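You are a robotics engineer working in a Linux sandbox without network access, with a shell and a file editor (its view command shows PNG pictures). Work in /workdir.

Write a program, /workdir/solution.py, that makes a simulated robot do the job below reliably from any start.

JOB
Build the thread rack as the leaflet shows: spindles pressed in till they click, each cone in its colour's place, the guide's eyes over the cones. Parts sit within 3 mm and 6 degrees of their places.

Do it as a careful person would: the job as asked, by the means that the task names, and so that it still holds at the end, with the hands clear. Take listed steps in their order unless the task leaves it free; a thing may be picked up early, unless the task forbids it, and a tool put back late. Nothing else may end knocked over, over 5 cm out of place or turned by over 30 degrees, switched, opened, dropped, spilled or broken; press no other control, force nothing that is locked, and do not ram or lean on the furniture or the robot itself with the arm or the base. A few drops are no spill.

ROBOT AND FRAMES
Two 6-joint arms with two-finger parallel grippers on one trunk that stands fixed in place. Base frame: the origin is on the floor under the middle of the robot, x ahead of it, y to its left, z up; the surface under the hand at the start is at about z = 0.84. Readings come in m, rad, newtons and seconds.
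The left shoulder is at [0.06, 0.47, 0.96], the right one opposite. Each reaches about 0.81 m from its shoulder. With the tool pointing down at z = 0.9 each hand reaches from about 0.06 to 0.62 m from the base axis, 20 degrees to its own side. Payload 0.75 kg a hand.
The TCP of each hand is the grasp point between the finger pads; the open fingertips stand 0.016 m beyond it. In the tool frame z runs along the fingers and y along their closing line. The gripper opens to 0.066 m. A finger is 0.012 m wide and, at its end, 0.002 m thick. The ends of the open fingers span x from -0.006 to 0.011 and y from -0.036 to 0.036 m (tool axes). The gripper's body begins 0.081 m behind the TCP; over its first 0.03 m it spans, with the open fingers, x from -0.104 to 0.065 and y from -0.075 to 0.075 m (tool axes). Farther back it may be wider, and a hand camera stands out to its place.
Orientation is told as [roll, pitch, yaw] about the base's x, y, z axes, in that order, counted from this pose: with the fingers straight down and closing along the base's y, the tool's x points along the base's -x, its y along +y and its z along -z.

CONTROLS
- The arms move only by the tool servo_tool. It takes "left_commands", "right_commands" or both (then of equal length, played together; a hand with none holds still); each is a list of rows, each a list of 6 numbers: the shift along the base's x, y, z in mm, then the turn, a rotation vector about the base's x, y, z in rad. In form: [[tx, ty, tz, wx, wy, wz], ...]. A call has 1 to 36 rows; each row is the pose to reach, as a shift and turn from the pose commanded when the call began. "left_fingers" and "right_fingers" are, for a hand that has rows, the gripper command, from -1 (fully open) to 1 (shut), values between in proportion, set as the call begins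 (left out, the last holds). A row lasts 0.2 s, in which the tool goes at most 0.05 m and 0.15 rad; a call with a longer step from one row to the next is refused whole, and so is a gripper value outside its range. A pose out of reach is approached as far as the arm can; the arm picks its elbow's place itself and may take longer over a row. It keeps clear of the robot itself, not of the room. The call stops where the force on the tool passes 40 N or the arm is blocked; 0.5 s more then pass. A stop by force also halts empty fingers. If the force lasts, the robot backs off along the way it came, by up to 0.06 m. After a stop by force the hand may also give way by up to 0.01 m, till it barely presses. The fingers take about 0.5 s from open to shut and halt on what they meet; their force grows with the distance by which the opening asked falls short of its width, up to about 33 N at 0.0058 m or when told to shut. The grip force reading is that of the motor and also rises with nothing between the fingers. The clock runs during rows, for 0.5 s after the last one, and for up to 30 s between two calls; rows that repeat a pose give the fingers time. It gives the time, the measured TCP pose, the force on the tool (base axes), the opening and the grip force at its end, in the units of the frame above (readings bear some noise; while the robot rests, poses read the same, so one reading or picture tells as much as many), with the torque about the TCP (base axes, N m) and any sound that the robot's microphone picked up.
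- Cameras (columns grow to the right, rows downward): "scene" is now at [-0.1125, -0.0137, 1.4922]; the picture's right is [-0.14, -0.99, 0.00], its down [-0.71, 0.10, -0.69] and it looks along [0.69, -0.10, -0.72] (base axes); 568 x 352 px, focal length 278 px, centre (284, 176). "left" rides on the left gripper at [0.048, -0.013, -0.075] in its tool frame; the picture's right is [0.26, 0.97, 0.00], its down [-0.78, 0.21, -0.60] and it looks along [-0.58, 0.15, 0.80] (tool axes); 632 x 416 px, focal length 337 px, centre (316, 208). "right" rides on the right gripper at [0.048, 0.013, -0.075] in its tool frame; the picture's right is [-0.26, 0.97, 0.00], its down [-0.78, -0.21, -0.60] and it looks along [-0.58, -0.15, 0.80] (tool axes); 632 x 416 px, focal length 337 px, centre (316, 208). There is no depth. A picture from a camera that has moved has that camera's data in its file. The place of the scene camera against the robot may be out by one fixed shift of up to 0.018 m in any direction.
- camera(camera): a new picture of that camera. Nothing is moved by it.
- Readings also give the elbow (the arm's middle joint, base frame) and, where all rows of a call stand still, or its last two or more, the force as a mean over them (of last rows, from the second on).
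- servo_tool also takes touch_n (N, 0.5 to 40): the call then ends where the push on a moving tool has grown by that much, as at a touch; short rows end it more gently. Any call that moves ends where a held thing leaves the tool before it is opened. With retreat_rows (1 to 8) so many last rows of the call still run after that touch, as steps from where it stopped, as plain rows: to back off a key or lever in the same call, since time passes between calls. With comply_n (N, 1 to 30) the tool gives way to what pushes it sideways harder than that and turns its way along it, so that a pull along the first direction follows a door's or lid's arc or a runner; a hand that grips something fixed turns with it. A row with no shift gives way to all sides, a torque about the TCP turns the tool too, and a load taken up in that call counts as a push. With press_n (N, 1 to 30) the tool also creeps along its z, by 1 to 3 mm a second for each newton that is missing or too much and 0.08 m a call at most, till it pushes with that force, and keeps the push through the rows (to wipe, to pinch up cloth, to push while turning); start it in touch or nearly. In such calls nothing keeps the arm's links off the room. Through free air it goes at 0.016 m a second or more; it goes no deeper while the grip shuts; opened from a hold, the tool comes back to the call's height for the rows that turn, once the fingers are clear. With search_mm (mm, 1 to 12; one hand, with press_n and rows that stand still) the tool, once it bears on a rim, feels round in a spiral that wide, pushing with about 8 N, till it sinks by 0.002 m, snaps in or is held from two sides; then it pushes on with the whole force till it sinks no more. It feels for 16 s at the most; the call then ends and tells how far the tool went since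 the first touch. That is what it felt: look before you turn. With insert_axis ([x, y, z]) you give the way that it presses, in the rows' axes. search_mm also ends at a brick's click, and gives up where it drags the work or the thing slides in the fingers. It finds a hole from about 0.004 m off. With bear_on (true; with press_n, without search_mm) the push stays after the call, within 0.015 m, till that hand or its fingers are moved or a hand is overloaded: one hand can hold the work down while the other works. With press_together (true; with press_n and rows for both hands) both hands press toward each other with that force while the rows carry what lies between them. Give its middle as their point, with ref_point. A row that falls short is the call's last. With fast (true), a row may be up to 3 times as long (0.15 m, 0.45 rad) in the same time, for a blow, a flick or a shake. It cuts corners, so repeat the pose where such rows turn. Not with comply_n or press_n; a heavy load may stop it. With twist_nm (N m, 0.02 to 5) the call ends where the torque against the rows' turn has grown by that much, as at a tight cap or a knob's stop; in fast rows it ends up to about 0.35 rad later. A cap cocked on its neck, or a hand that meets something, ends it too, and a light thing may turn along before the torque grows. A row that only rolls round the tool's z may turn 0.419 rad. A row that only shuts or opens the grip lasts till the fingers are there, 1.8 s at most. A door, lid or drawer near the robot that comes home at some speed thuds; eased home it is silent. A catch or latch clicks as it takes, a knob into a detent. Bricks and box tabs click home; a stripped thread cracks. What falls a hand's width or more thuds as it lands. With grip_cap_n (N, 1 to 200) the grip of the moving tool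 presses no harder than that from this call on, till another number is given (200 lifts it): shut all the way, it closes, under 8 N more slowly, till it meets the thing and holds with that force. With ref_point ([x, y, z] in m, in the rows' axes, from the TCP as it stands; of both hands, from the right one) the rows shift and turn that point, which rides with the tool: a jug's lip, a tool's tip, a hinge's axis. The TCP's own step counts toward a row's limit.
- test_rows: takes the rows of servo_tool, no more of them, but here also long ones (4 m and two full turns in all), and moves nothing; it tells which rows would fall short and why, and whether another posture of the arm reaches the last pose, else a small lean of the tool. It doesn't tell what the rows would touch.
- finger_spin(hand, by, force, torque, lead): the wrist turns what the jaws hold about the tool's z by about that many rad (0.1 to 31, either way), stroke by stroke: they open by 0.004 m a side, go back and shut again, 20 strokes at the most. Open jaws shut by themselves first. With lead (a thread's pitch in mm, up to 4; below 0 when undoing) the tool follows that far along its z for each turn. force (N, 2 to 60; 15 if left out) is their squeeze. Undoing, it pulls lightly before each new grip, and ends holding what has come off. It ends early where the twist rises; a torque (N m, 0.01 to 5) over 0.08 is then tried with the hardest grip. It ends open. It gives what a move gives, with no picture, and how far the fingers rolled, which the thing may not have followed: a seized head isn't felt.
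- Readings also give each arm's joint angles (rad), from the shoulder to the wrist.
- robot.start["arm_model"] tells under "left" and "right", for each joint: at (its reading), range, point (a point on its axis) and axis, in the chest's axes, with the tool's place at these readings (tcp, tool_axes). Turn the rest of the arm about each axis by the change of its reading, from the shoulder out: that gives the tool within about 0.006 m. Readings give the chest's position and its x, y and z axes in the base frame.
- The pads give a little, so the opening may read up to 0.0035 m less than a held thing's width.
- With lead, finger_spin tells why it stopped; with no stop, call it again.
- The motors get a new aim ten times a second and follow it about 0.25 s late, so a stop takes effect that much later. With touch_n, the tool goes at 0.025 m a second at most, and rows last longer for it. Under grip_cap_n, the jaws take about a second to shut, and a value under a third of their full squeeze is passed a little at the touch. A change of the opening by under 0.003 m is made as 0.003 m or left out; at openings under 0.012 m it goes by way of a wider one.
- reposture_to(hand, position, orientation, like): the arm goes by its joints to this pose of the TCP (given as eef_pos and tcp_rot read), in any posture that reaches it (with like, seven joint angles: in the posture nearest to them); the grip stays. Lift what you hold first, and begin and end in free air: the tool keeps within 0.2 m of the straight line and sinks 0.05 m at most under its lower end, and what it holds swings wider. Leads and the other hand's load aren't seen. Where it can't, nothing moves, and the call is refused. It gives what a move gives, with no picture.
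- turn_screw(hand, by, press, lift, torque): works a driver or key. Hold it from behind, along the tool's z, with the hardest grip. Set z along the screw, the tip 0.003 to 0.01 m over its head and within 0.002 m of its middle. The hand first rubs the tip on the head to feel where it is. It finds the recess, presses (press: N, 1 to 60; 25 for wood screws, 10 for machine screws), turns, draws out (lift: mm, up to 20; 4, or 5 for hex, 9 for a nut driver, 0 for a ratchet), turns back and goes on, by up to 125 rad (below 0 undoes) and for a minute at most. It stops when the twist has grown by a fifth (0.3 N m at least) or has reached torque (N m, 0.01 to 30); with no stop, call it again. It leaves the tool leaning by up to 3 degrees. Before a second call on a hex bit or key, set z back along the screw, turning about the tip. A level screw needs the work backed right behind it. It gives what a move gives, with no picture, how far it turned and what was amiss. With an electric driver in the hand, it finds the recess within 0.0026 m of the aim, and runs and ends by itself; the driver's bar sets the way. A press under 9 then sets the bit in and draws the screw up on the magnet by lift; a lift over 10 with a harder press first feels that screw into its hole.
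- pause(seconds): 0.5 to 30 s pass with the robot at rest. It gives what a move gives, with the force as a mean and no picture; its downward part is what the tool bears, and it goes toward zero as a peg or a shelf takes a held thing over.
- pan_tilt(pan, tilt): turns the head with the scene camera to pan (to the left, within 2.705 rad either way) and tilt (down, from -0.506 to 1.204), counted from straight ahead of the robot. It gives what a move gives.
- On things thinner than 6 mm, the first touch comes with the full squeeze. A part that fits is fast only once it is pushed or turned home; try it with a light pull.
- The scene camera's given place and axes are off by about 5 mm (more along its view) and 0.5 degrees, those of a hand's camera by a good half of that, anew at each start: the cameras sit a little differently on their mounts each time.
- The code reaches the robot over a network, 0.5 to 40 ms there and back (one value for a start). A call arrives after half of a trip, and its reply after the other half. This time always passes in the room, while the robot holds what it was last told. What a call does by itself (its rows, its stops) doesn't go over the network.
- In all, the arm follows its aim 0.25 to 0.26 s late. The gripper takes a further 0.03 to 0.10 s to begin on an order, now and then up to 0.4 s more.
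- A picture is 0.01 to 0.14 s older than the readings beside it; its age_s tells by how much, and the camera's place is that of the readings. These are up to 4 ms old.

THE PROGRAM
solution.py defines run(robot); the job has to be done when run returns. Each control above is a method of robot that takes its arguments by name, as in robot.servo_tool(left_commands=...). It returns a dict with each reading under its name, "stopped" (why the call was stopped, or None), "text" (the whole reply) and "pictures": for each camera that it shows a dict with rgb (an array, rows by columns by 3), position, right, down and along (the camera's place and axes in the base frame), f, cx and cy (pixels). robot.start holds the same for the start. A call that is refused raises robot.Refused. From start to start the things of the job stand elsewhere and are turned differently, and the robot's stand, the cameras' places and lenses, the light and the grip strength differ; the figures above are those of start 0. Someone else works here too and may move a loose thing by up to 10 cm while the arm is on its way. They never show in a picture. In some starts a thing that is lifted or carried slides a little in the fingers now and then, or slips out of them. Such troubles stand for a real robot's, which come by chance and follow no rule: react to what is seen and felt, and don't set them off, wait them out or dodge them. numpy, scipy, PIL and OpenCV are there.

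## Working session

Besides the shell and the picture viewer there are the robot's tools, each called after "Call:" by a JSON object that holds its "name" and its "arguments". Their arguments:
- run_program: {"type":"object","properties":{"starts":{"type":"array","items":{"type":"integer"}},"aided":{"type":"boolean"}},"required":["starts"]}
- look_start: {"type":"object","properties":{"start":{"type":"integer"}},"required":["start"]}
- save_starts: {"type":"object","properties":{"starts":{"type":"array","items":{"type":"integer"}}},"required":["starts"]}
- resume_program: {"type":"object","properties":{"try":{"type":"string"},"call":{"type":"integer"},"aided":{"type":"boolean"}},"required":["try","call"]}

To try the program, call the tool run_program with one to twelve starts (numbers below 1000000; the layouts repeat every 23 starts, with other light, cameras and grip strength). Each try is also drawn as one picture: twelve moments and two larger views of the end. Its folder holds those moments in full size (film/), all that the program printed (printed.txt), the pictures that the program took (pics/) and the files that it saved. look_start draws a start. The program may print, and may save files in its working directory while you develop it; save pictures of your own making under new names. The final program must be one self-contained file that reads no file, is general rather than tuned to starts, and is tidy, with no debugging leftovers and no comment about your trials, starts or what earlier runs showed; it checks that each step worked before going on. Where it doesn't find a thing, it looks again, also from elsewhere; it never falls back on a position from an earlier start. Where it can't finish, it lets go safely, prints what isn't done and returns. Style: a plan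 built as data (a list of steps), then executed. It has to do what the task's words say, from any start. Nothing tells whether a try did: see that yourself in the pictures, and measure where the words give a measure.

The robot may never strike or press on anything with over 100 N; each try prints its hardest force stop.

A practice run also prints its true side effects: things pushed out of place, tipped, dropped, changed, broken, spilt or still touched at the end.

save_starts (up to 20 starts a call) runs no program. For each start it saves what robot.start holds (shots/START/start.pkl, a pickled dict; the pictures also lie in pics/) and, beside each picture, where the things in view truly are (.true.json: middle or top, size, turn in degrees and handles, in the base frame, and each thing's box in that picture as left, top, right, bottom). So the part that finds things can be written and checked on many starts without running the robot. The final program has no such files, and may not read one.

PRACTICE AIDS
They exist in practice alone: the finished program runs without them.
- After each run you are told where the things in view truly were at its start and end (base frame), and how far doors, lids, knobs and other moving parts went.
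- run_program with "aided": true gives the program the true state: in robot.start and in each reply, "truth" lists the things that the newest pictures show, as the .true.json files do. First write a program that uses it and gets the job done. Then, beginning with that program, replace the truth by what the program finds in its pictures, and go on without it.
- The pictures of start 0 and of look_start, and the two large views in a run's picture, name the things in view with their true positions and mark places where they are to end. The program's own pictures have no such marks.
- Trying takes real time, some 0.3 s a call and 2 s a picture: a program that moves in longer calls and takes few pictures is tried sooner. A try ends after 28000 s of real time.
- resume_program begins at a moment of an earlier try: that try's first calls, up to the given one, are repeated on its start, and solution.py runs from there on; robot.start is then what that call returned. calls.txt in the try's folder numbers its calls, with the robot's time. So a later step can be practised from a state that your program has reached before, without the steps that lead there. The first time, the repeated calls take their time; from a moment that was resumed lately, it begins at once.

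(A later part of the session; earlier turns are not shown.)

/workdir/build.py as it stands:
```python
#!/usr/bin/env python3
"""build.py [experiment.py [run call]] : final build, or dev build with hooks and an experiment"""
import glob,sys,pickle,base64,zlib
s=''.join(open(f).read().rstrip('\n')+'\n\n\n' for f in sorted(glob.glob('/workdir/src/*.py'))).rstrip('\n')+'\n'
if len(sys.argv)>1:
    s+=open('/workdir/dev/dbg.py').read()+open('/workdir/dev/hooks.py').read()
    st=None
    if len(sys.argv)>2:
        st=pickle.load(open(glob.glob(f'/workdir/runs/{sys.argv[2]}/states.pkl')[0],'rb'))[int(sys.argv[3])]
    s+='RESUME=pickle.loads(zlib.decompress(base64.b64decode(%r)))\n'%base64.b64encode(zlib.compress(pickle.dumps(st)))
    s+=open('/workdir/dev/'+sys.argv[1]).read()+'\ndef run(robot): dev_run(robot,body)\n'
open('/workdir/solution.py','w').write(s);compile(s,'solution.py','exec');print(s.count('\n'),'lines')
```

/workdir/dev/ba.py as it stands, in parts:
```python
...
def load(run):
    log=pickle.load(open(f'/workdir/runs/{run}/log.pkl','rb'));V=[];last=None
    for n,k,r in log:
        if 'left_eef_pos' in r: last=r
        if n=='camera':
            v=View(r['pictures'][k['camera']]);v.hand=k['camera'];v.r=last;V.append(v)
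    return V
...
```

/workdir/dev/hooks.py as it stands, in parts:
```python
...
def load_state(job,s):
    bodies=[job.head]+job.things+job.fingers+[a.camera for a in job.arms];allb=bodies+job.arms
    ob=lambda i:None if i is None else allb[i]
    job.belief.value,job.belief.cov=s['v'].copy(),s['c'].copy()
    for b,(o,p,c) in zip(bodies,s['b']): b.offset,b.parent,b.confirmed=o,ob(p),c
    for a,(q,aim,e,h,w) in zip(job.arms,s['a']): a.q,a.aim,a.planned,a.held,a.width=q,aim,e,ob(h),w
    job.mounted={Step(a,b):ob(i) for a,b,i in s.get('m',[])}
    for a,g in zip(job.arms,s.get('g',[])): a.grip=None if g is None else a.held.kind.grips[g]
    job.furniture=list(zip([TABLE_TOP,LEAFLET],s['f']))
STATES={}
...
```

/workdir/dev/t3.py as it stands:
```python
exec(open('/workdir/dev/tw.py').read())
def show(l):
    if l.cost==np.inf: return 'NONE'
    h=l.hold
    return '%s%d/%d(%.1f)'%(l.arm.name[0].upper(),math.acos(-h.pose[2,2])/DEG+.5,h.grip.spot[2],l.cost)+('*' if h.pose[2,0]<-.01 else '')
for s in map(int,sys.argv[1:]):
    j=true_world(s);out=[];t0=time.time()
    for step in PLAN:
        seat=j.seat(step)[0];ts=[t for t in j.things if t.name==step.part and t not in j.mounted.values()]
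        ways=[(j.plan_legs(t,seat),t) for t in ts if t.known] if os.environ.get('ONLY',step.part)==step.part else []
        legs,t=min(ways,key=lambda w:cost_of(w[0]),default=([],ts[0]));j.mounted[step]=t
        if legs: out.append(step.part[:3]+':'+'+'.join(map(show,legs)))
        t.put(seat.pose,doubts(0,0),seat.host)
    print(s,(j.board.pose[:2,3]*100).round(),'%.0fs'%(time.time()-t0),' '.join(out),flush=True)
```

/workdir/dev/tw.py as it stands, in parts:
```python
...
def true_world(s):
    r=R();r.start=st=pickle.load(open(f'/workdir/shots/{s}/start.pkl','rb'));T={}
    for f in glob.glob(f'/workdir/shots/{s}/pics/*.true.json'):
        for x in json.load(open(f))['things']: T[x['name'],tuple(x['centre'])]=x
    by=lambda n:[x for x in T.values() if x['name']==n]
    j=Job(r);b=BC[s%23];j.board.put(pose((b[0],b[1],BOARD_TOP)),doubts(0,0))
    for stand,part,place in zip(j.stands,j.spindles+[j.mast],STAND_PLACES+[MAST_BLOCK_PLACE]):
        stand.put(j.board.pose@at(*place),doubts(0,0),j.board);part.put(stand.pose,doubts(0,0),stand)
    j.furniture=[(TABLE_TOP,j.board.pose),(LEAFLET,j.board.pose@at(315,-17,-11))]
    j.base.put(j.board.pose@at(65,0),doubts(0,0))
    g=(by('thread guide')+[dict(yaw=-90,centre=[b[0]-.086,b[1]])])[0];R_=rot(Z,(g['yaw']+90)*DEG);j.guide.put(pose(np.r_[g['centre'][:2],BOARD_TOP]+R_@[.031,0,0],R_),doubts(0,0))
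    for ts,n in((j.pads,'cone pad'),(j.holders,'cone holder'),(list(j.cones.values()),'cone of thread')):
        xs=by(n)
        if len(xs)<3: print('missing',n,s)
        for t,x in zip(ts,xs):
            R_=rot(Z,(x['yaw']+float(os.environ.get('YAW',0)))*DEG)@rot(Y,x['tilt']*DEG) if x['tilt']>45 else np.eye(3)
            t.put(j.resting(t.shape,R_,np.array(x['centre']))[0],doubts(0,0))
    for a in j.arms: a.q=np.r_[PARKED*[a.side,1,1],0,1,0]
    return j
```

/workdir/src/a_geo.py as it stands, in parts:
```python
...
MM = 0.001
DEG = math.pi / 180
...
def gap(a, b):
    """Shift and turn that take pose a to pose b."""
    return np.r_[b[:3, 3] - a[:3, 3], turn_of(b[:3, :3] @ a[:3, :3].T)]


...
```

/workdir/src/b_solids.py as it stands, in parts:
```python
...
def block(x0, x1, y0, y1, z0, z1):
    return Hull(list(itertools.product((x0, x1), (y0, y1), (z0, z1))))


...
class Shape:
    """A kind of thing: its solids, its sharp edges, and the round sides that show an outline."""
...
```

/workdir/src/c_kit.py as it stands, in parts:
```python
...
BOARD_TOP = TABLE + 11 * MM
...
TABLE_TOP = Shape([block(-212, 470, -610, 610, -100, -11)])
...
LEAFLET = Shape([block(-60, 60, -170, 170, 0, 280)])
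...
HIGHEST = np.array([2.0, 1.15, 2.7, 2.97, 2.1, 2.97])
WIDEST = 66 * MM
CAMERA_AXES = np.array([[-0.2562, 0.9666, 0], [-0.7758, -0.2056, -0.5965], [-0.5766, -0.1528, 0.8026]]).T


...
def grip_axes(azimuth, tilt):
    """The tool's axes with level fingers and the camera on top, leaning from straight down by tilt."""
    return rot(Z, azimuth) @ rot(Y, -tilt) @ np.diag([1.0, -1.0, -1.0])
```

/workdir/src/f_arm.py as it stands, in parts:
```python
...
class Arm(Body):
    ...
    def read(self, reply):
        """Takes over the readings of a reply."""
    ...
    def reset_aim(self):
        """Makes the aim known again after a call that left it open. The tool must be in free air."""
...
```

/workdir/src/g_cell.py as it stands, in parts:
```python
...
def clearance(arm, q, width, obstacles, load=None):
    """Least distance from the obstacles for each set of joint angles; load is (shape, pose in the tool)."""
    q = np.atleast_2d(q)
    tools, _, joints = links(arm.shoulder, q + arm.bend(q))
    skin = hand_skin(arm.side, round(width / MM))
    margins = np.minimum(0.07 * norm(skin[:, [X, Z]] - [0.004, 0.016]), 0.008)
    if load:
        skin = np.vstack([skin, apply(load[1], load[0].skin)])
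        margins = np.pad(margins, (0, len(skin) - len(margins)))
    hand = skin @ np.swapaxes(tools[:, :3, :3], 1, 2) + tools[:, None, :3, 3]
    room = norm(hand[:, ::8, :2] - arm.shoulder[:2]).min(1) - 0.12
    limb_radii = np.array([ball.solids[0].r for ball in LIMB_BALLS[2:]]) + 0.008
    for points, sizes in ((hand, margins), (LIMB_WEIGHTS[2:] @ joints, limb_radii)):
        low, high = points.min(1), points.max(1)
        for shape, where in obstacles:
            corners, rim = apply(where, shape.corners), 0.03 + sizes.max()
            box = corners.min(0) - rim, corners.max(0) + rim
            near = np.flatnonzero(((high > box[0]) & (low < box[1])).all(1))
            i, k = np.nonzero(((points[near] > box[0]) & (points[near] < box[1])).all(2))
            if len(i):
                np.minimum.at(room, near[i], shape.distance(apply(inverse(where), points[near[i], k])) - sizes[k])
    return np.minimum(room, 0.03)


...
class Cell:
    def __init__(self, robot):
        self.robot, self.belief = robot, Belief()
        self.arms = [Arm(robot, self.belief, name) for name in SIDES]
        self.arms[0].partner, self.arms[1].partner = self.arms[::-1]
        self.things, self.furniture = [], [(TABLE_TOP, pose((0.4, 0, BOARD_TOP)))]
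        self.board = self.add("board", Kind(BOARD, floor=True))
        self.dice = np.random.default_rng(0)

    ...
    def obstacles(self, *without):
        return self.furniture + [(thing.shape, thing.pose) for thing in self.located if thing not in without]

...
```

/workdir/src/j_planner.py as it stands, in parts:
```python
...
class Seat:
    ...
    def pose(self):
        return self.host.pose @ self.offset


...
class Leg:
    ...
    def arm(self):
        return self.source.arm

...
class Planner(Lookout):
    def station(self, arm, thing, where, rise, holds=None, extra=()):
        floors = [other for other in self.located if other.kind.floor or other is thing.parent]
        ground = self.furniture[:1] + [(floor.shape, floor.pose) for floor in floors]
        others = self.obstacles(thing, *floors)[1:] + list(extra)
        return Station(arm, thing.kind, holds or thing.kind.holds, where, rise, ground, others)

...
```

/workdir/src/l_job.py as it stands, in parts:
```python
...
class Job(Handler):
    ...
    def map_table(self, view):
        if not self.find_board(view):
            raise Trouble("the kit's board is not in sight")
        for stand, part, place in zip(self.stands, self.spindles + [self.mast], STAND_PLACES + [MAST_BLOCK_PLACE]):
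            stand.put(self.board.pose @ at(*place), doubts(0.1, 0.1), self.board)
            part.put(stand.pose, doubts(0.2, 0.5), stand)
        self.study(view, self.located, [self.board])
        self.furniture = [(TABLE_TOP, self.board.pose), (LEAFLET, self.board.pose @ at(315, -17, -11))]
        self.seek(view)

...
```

View /workdir/runs/021_start4/film.png

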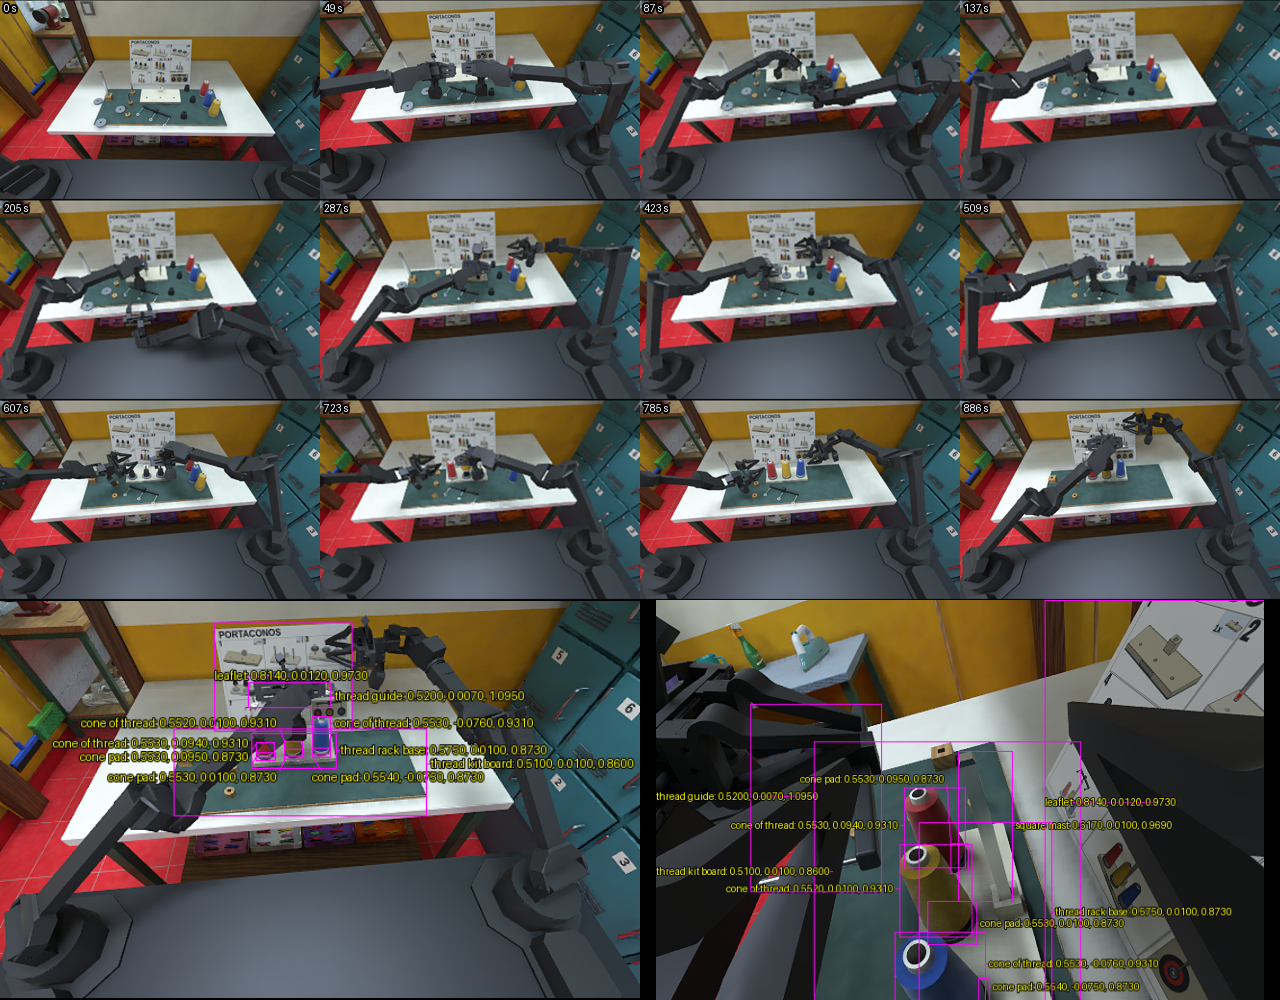

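```bash
cd /workdir && python3 - <<'E'
import pickle,glob
for f in sorted(glob.glob('runs/*/log.pkl')):
    try: L=pickle.load(open(f,'rb'))
    except Exception as e: continue
    for i,(n,k,r) in enumerate(L):
        for l in r.get('text','').split('\n'):
            if 'out of reach' in l or 'short' in l: print(f[5:-8],i,n,l[:230])
E
```

```text
005_start0 6 servo_tool right hand out of reach, approached as far as the arm can: row 7 (row 7: joint 4 at its end (1 is at the shoulder); short by 0.006 m and 0.105 rad)
005_start0 48 servo_tool left hand out of reach, approached as far as the arm can: row 9 (row 9: joint 6 at its end (1 is at the shoulder); short by 0.028 m and 0.087 rad)
005_start0 50 servo_tool left hand out of reach, approached as far as the arm can: row 1 (row 1: the arm can't take that pose from this posture; short by 0.016 m and 0.087 rad)
005_start0 52 servo_tool left hand out of reach, approached as far as the arm can: row 3 (row 3: joint 6 at its end (1 is at the shoulder); short by 0.011 m and 0.017 rad)
005_start0 54 servo_tool left hand out of reach, approached as far as the arm can: row 1 (row 1: joint 6 at its end (1 is at the shoulder); short by 0.003 m and 0.105 rad)
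006_start0 59 test_rows right hand would fall short: row 1 (row 1: joint 2, 6 at its end (1 is at the shoulder); short by 0.036 m and 0.0 rad; no clear posture reaches the last pose from here; it does with the tool turned by [0.157, -0.489, 0.0] rad abou
008_start0 17 servo_tool left hand out of reach, approached as far as the arm can: row 3 (row 3: the arm is stretched; short by 0.024 m and 0.0 rad)
008_start0 18 servo_tool left hand out of reach, approached as far as the arm can: row 1 (row 1: the arm is stretched; short by 0.029 m and 0.0 rad)
008_start0 19 servo_tool left hand out of reach, approached as far as the arm can: row 1 (row 1: the arm is stretched; short by 0.028 m and 0.0 rad)
008_start0 20 servo_tool left hand out of reach, approached as far as the arm can: row 1 (row 1: the arm is stretched; short by 0.031 m and 0.0 rad)
008_start0 21 servo_tool left hand out of reach, approached as far as the arm can: row 1 (row 1: the arm is stretched; short by 0.03 m and 0.0 rad)
009_start0 21 servo_tool left hand out of reach, approached as far as the arm can: row 1 (row 1: the arm would meet the other arm; short by 0.006 m and 0.0 rad)
009_start0 22 servo_tool left hand out of reach, approached as far as the arm can: row 1 (row 1: the arm would meet the other arm; short by 0.008 m and 0.0 rad)
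009_start0 34 servo_tool left hand out of reach, approached as far as the arm can: row 1 (row 1: the arm would meet the other arm; short by 0.005 m and 0.0 rad)
010_start0 7 servo_tool left hand out of reach, approached as far as the arm can: row 4 (row 4: joint 6 at its end (1 is at the shoulder); short by 0.014 m and 0.122 rad)
010_start0 20 servo_tool left hand out of reach, approached as far as the arm can: row 9 (row 9: the arm is stretched; short by 0.001 m and 0.052 rad)
015_start0 2 servo_tool left hand out of reach, approached as far as the arm can: row 10 (row 10: joint 5 at its end (1 is at the shoulder); short by 0.005 m and 0.0 rad)
015_start0 118 servo_tool right hand out of reach, approached as far as the arm can: row 10 (row 10: joint 5 at its end (1 is at the shoulder); short by 0.006 m and 0.0 rad)
021_start4 634 servo_tool left hand out of reach, approached as far as the arm can: row 12 (row 12: the arm would meet the robot's body; short by 0.008 m and 0.07 rad)
021_start4 646 servo_tool left hand out of reach, approached as far as the arm can: row 18 (row 18: the arm is stretched; short by 0.01 m and 0.0 rad)
```

```bash
cd /workdir && cat > dev/x7.py <<'E'
def body(robot):
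    j=Job(robot);arm=j.arms[0];arm.reset_aim()
    def probe(ps):
        rows=np.array([gap(arm.aim,p) for p in ps])*[1000,1000,1000,1,1,1]
        r=robot.test_rows(left_commands=rows.tolist())
        return ' '.join(l for l in r['text'].split('\n') if 'short' in l or 'reach' in l)[:150].replace('left hand would fall short: ','')
    down=grip_axes(0,0)
    for x in (.08,.12,.14,.16,.18,.2):
        print('down',x,probe([pose((x,.15,1.05),grip_axes(-1.57,0)),pose((x,.15,.82),grip_axes(-1.57,0))]))
    for y in (0,.2):
      for x in (.28,.32,.36,.39,.42):
        print('level',x,y,probe([pose((.4,y,1.1),grip_axes(0,60*DEG)),pose((x,y,1.05),grip_axes(0,85*DEG)),pose((x,y,.82),grip_axes(0,85*DEG))]))
E
./build.py x7.py
```

```text
1811 lines
```

Call:
{"name": "run_program", "arguments": {"starts": [0], "aided": true}}

```text
start 0: the program ran to its end; ended at 1 s after 17 calls; force stops 0; side effects: none; picture: runs/023_start0/film.png
truly, at the start (base frame, m): cone pad middle [0.33, 0.235, 0.855], turned 109.0 degrees; cone holder middle [0.515, -0.251, 0.869], turned -86.0 degrees; cone pad middle [0.39, 0.335, 0.844], turned -67.0 degrees; cone holder middle [0.397, -0.29, 0.869], turned -49.0 degrees; cone pad middle [0.606, 0.165, 0.855], turned 38.0 degrees; cone holder middle [0.622, -0.303, 0.865], turned 106.0 degrees; cone of thread middle [0.555, -0.37, 0.904], turned -90.0 degrees; cone of thread middle [0.321, -0.546, 0.863], turned -173.0 degrees; cone of thread middle [0.46, -0.37, 0.904], turned -90.0 degrees; square mast middle [0.51, 0.235, 0.951], turned -90.0 degrees; thread guide middle [0.374, -0.09, 0.862], turned -90.0 degrees; spindle middle [0.365, 0.09, 0.896], turned -90.0 degrees; spindle middle [0.46, 0.09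, 0.896], turned -90.0 degrees; spindle middle [0.555, 0.09, 0.896], turned -90.0 degrees; thread kit board middle [0.46, -0.09, 0.86], turned -90.0 degrees; thread rack base middle [0.525, -0.09, 0.873], turned -90.0 degrees
truly, at the end (base frame, m): cone pad middle [0.33, 0.235, 0.855], turned 109.0 degrees; cone holder middle [0.515, -0.251, 0.869], turned -86.0 degrees; cone pad middle [0.39, 0.335, 0.844], turned -67.0 degrees; cone holder middle [0.397, -0.29, 0.869], turned -49.0 degrees; cone pad middle [0.606, 0.165, 0.855], turned 38.0 degrees; cone holder middle [0.622, -0.303, 0.865], turned 106.0 degrees; cone of thread middle [0.555, -0.37, 0.904], turned -90.0 degrees; cone of thread middle [0.321, -0.546, 0.863], turned -173.0 degrees; cone of thread middle [0.46, -0.37, 0.904], turned -90.0 degrees; square mast middle [0.51, 0.235, 0.951], turned -90.0 degrees; thread guide middle [0.374, -0.09, 0.862], turned -90.0 degrees; spindle middle [0.365, 0.09, 0.896], turned -90.0 degrees; spindle middle [0.46, 0.09, 0.896], turned -90.0 degrees; spindle middle [0.555, 0.09, 0.896], turned -90.0 degrees; thread kit board middle [0.46, -0.09, 0.86], turned -90.0 degrees; thread rack base middle [0.525, -0.09, 0.873], turned -90.0 degrees
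down 0.08 row 2 (row 2: the arm would meet the robot's body; short by 0.035 m and 0.017 rad; no clear posture reaches the last pose 
down 0.12 row 2 (row 2: the arm would meet the robot's body; short by 0.031 m and 0.0 rad; no clear posture reaches the last pose fr
down 0.14 row 2 (row 2: the arm would meet the robot's body; short by 0.031 m and 0.0 rad; no clear posture reaches the last pose fr
down 0.16 row 2 (row 2: the arm would meet the robot's body; short by 0.031 m and 0.0 rad; no clear posture reaches the last pose fr
down 0.18 row 2 (row 2: the arm would meet the robot's body; short by 0.031 m and 0.0 rad; no clear posture reaches the last pose fr
down 0.2 row 2 (row 2: the arm would meet the robot's body; short by 0.031 m and 0.0 rad; no clear posture reaches the last pose fr
level 0.28 0 row 1, 2, 3 (row 1: joint 6 at its end (1 is at the shoulder); short by 0.209 m and 0.925 rad; no clear posture reaches th
level 0.32 0 row 1, 2, 3 (row 1: joint 6 at its end (1 is at the shoulder); short by 0.209 m and 0.925 rad; no clear posture reaches th
level 0.36 0 row 1, 2, 3 (row 1: joint 6 at its end (1 is at the shoulder); short by 0.209 m and 0.925 rad; no clear posture reaches th
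level 0.39 0 row 1, 2, 3 (row 1: joint 6 at its end (1 is at the shoulder); short by 0.209 m and 0.925 rad; no clear posture reaches th
level 0.42 0 row 1, 2, 3 (row 1: joint 6 at its end (1 is at the shoulder); short by 0.209 m and 0.925 rad; another posture of the arm 
level 0.28 0.2 row 1, 2, 3 (row 1: joint 6 at its end (1 is at the shoulder); short by 0.107 m and 0.663 rad; no clear posture reaches th
level 0.32 0.2 row 1, 2, 3 (row 1: joint 6 at its end (1 is at the shoulder); short by 0.107 m and 0.663 rad; no clear posture reaches th
level 0.36 0.2 row 1, 2, 3 (row 1: joint 6 at its end (1 is at the shoulder); short by 0.107 m and 0.663 rad; no clear posture reaches th
level 0.39 0.2 row 1, 2, 3 (row 1: joint 6 at its end (1 is at the shoulder); short by 0.107 m and 0.663 rad; no clear posture reaches th
level 0.42 0.2 row 1, 2, 3 (row 1: joint 6 at its end (1 is at the shoulder); short by 0.107 m and 0.663 rad; another posture of the arm 
calls 18 pics 0 t 0.8 real 2
```

```bash
cd /workdir && cat > dev/x7.py <<'E'
def body(robot):
    j=Job(robot);arm=j.arms[0];arm.reset_aim()
    def probe(ps):
        rows=np.array([gap(arm.aim,p) for p in ps])*[1000,1000,1000,1,1,1]
        r=robot.test_rows(left_commands=rows.tolist())
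        return ' '.join(l for l in r['text'].split('\n') if 'short' in l or 'reach' in l)[:100].replace('left hand would fall short: ','')
    for y in (.15,.0):
      for x in (.22,.23,.24,.25,.26,.27):
        print('down',x,y,probe([pose((x,y,1.0),grip_axes(-1.57,0)),pose((x,y,.82),grip_axes(-1.57,0))]))
    for y in (.3,.35,.47,.6):
        print('down',y,probe([pose((.24,y,1.0),grip_axes(-1.57,0)),pose((.24,y,.82),grip_axes(-1.57,0))]))
E
./build.py x7.py
```

```text
1810 lines
```

Call:
{"name": "resume_program", "arguments": {"try": "023_start0", "call": 1, "aided": true}}

```text
start 0: the program ran to its end; ended at 2 s after 17 calls; force stops 0; side effects: none; picture: runs/024_start0/film.png
truly, at the start (base frame, m): cone pad middle [0.33, 0.235, 0.855], turned 109.0 degrees; cone holder middle [0.515, -0.251, 0.869], turned -86.0 degrees; cone pad middle [0.39, 0.335, 0.844], turned -67.0 degrees; cone holder middle [0.397, -0.29, 0.869], turned -49.0 degrees; cone pad middle [0.606, 0.165, 0.855], turned 38.0 degrees; cone holder middle [0.622, -0.303, 0.865], turned 106.0 degrees; cone of thread middle [0.555, -0.37, 0.904], turned -90.0 degrees; cone of thread middle [0.321, -0.546, 0.863], turned -173.0 degrees; cone of thread middle [0.46, -0.37, 0.904], turned -90.0 degrees; square mast middle [0.51, 0.235, 0.951], turned -90.0 degrees; thread guide middle [0.374, -0.09, 0.862], turned -90.0 degrees; spindle middle [0.365, 0.09, 0.896], turned -90.0 degrees; spindle middle [0.46, 0.09, 0.896], turned -90.0 degrees; spindle middle [0.555, 0.09, 0.896], turned -90.0 degrees; thread kit board middle [0.46, -0.09, 0.86], turned -90.0 degrees; thread rack base middle [0.525, -0.09, 0.873], turned -90.0 degrees
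truly, at the end (base frame, m): cone pad middle [0.33, 0.235, 0.855], turned 109.0 degrees; cone holder middle [0.515, -0.251, 0.869], turned -86.0 degrees; cone pad middle [0.39, 0.335, 0.844], turned -67.0 degrees; cone holder middle [0.397, -0.29, 0.869], turned -49.0 degrees; cone pad middle [0.606, 0.165, 0.855], turned 38.0 degrees; cone holder middle [0.622, -0.303, 0.865], turned 106.0 degrees; cone of thread middle [0.555, -0.37, 0.904], turned -90.0 degrees; cone of thread middle [0.321, -0.546, 0.863], turned -173.0 degrees; cone of thread middle [0.46, -0.37, 0.904], turned -90.0 degrees; square mast middle [0.51, 0.235, 0.951], turned -90.0 degrees; thread guide middle [0.374, -0.09, 0.862], turned -90.0 degrees; spindle middle [0.365, 0.09, 0.896], turned -90.0 degrees; spindle middle [0.46, 0.09, 0.896], turned -90.0 degrees; spindle middle [0.555, 0.09, 0.896], turned -90.0 degrees; thread kit board middle [0.46, -0.09, 0.86], turned -90.0 degrees; thread rack base middle [0.525, -0.09, 0.873], turned -90.0 degrees
down 0.22 0.15 row 2 (row 2: the arm would meet the robot's body; short by 0.012 m and 
down 0.23 0.15 every row is in reach
down 0.24 0.15 every row is in reach
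down 0.25 0.15 every row is in reach
down 0.26 0.15 every row is in reach
down 0.27 0.15 every row is in reach
down 0.22 0.0 row 2 (row 2: the arm would meet the robot's body; short by 0.016 m and 
down 0.23 0.0 every row is in reach
down 0.24 0.0 every row is in reach
down 0.25 0.0 every row is in reach
down 0.26 0.0 every row is in reach
down 0.27 0.0 every row is in reach
down 0.3 every row is in reach
down 0.35 every row is in reach
down 0.47 every row is in reach
down 0.6 every row is in reach
calls 18 pics 0 t 1.5 real 2
```

```bash
cd /workdir && python3 - <<'E'
def sub(p,a,b):
    s=open(p).read();assert a in s,(p,a);open(p,'w').write(s.replace(a,b))
sub('src/c_kit.py',"WIDEST = 66 * MM\n","WIDEST = 66 * MM\nDECK = Shape([block(-200, 220, -700, 700, 600, 835)])\n")
sub('src/g_cell.py',"        for shape, where in obstacles:\n            corners, rim","        for shape, where in obstacles + [(DECK, np.eye(4))]:\n            corners, rim")
E
sed -i 's/obstacles + \[(DECK, np.eye(4))\]/obstacles/' src/g_cell.py
python3 - <<'E'
def sub(p,a,b):
    s=open(p).read();assert a in s,(p,a);open(p,'w').write(s.replace(a,b))
import os;os.chdir('/workdir')
sub('src/g_cell.py',"self.things, self.furniture = [], [(TABLE_TOP, pose((0.4, 0, BOARD_TOP)))]","self.things, self.furniture = [], [(DECK, pose()), (TABLE_TOP, pose((0.4, 0, BOARD_TOP)))]")
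sub('src/j_planner.py',"self.furniture[:1]","self.furniture[:2]")
sub('src/j_planner.py',"self.obstacles(thing, *floors)[1:]","self.obstacles(thing, *floors)[2:]")
sub('src/l_job.py',"self.furniture = [(TABLE_TOP","self.furniture[1:] = [(TABLE_TOP")
sub('dev/tw.py',"j.furniture=[(TABLE_TOP","j.furniture[1:]=[(TABLE_TOP")
sub('dev/hooks.py',"job.furniture=list(zip([TABLE_TOP,LEAFLET],s['f']))","job.furniture[1:]=list(zip([TABLE_TOP,LEAFLET],s['f'][-2:]))")
E
ONLY=guide python3 dev/t3.py 0 1 13 12 2 3 4
```

```text
0 [46. -9.] 0s gui:R50/13(1.5)
1 [46. -4.] 0s gui:R65/16(4.3)*
13 [ 46. -14.] 0s gui:R45/13(1.3)
12 [ 46. -19.] 0s gui:R45/13(1.4)
2 [ 51. -14.] 0s gui:R50/13(1.6)
3 [51. -4.] 0s gui:R45/13(1.0)+R75/16(4.2)*
4 [51.  1.] 0s gui:NONE
```

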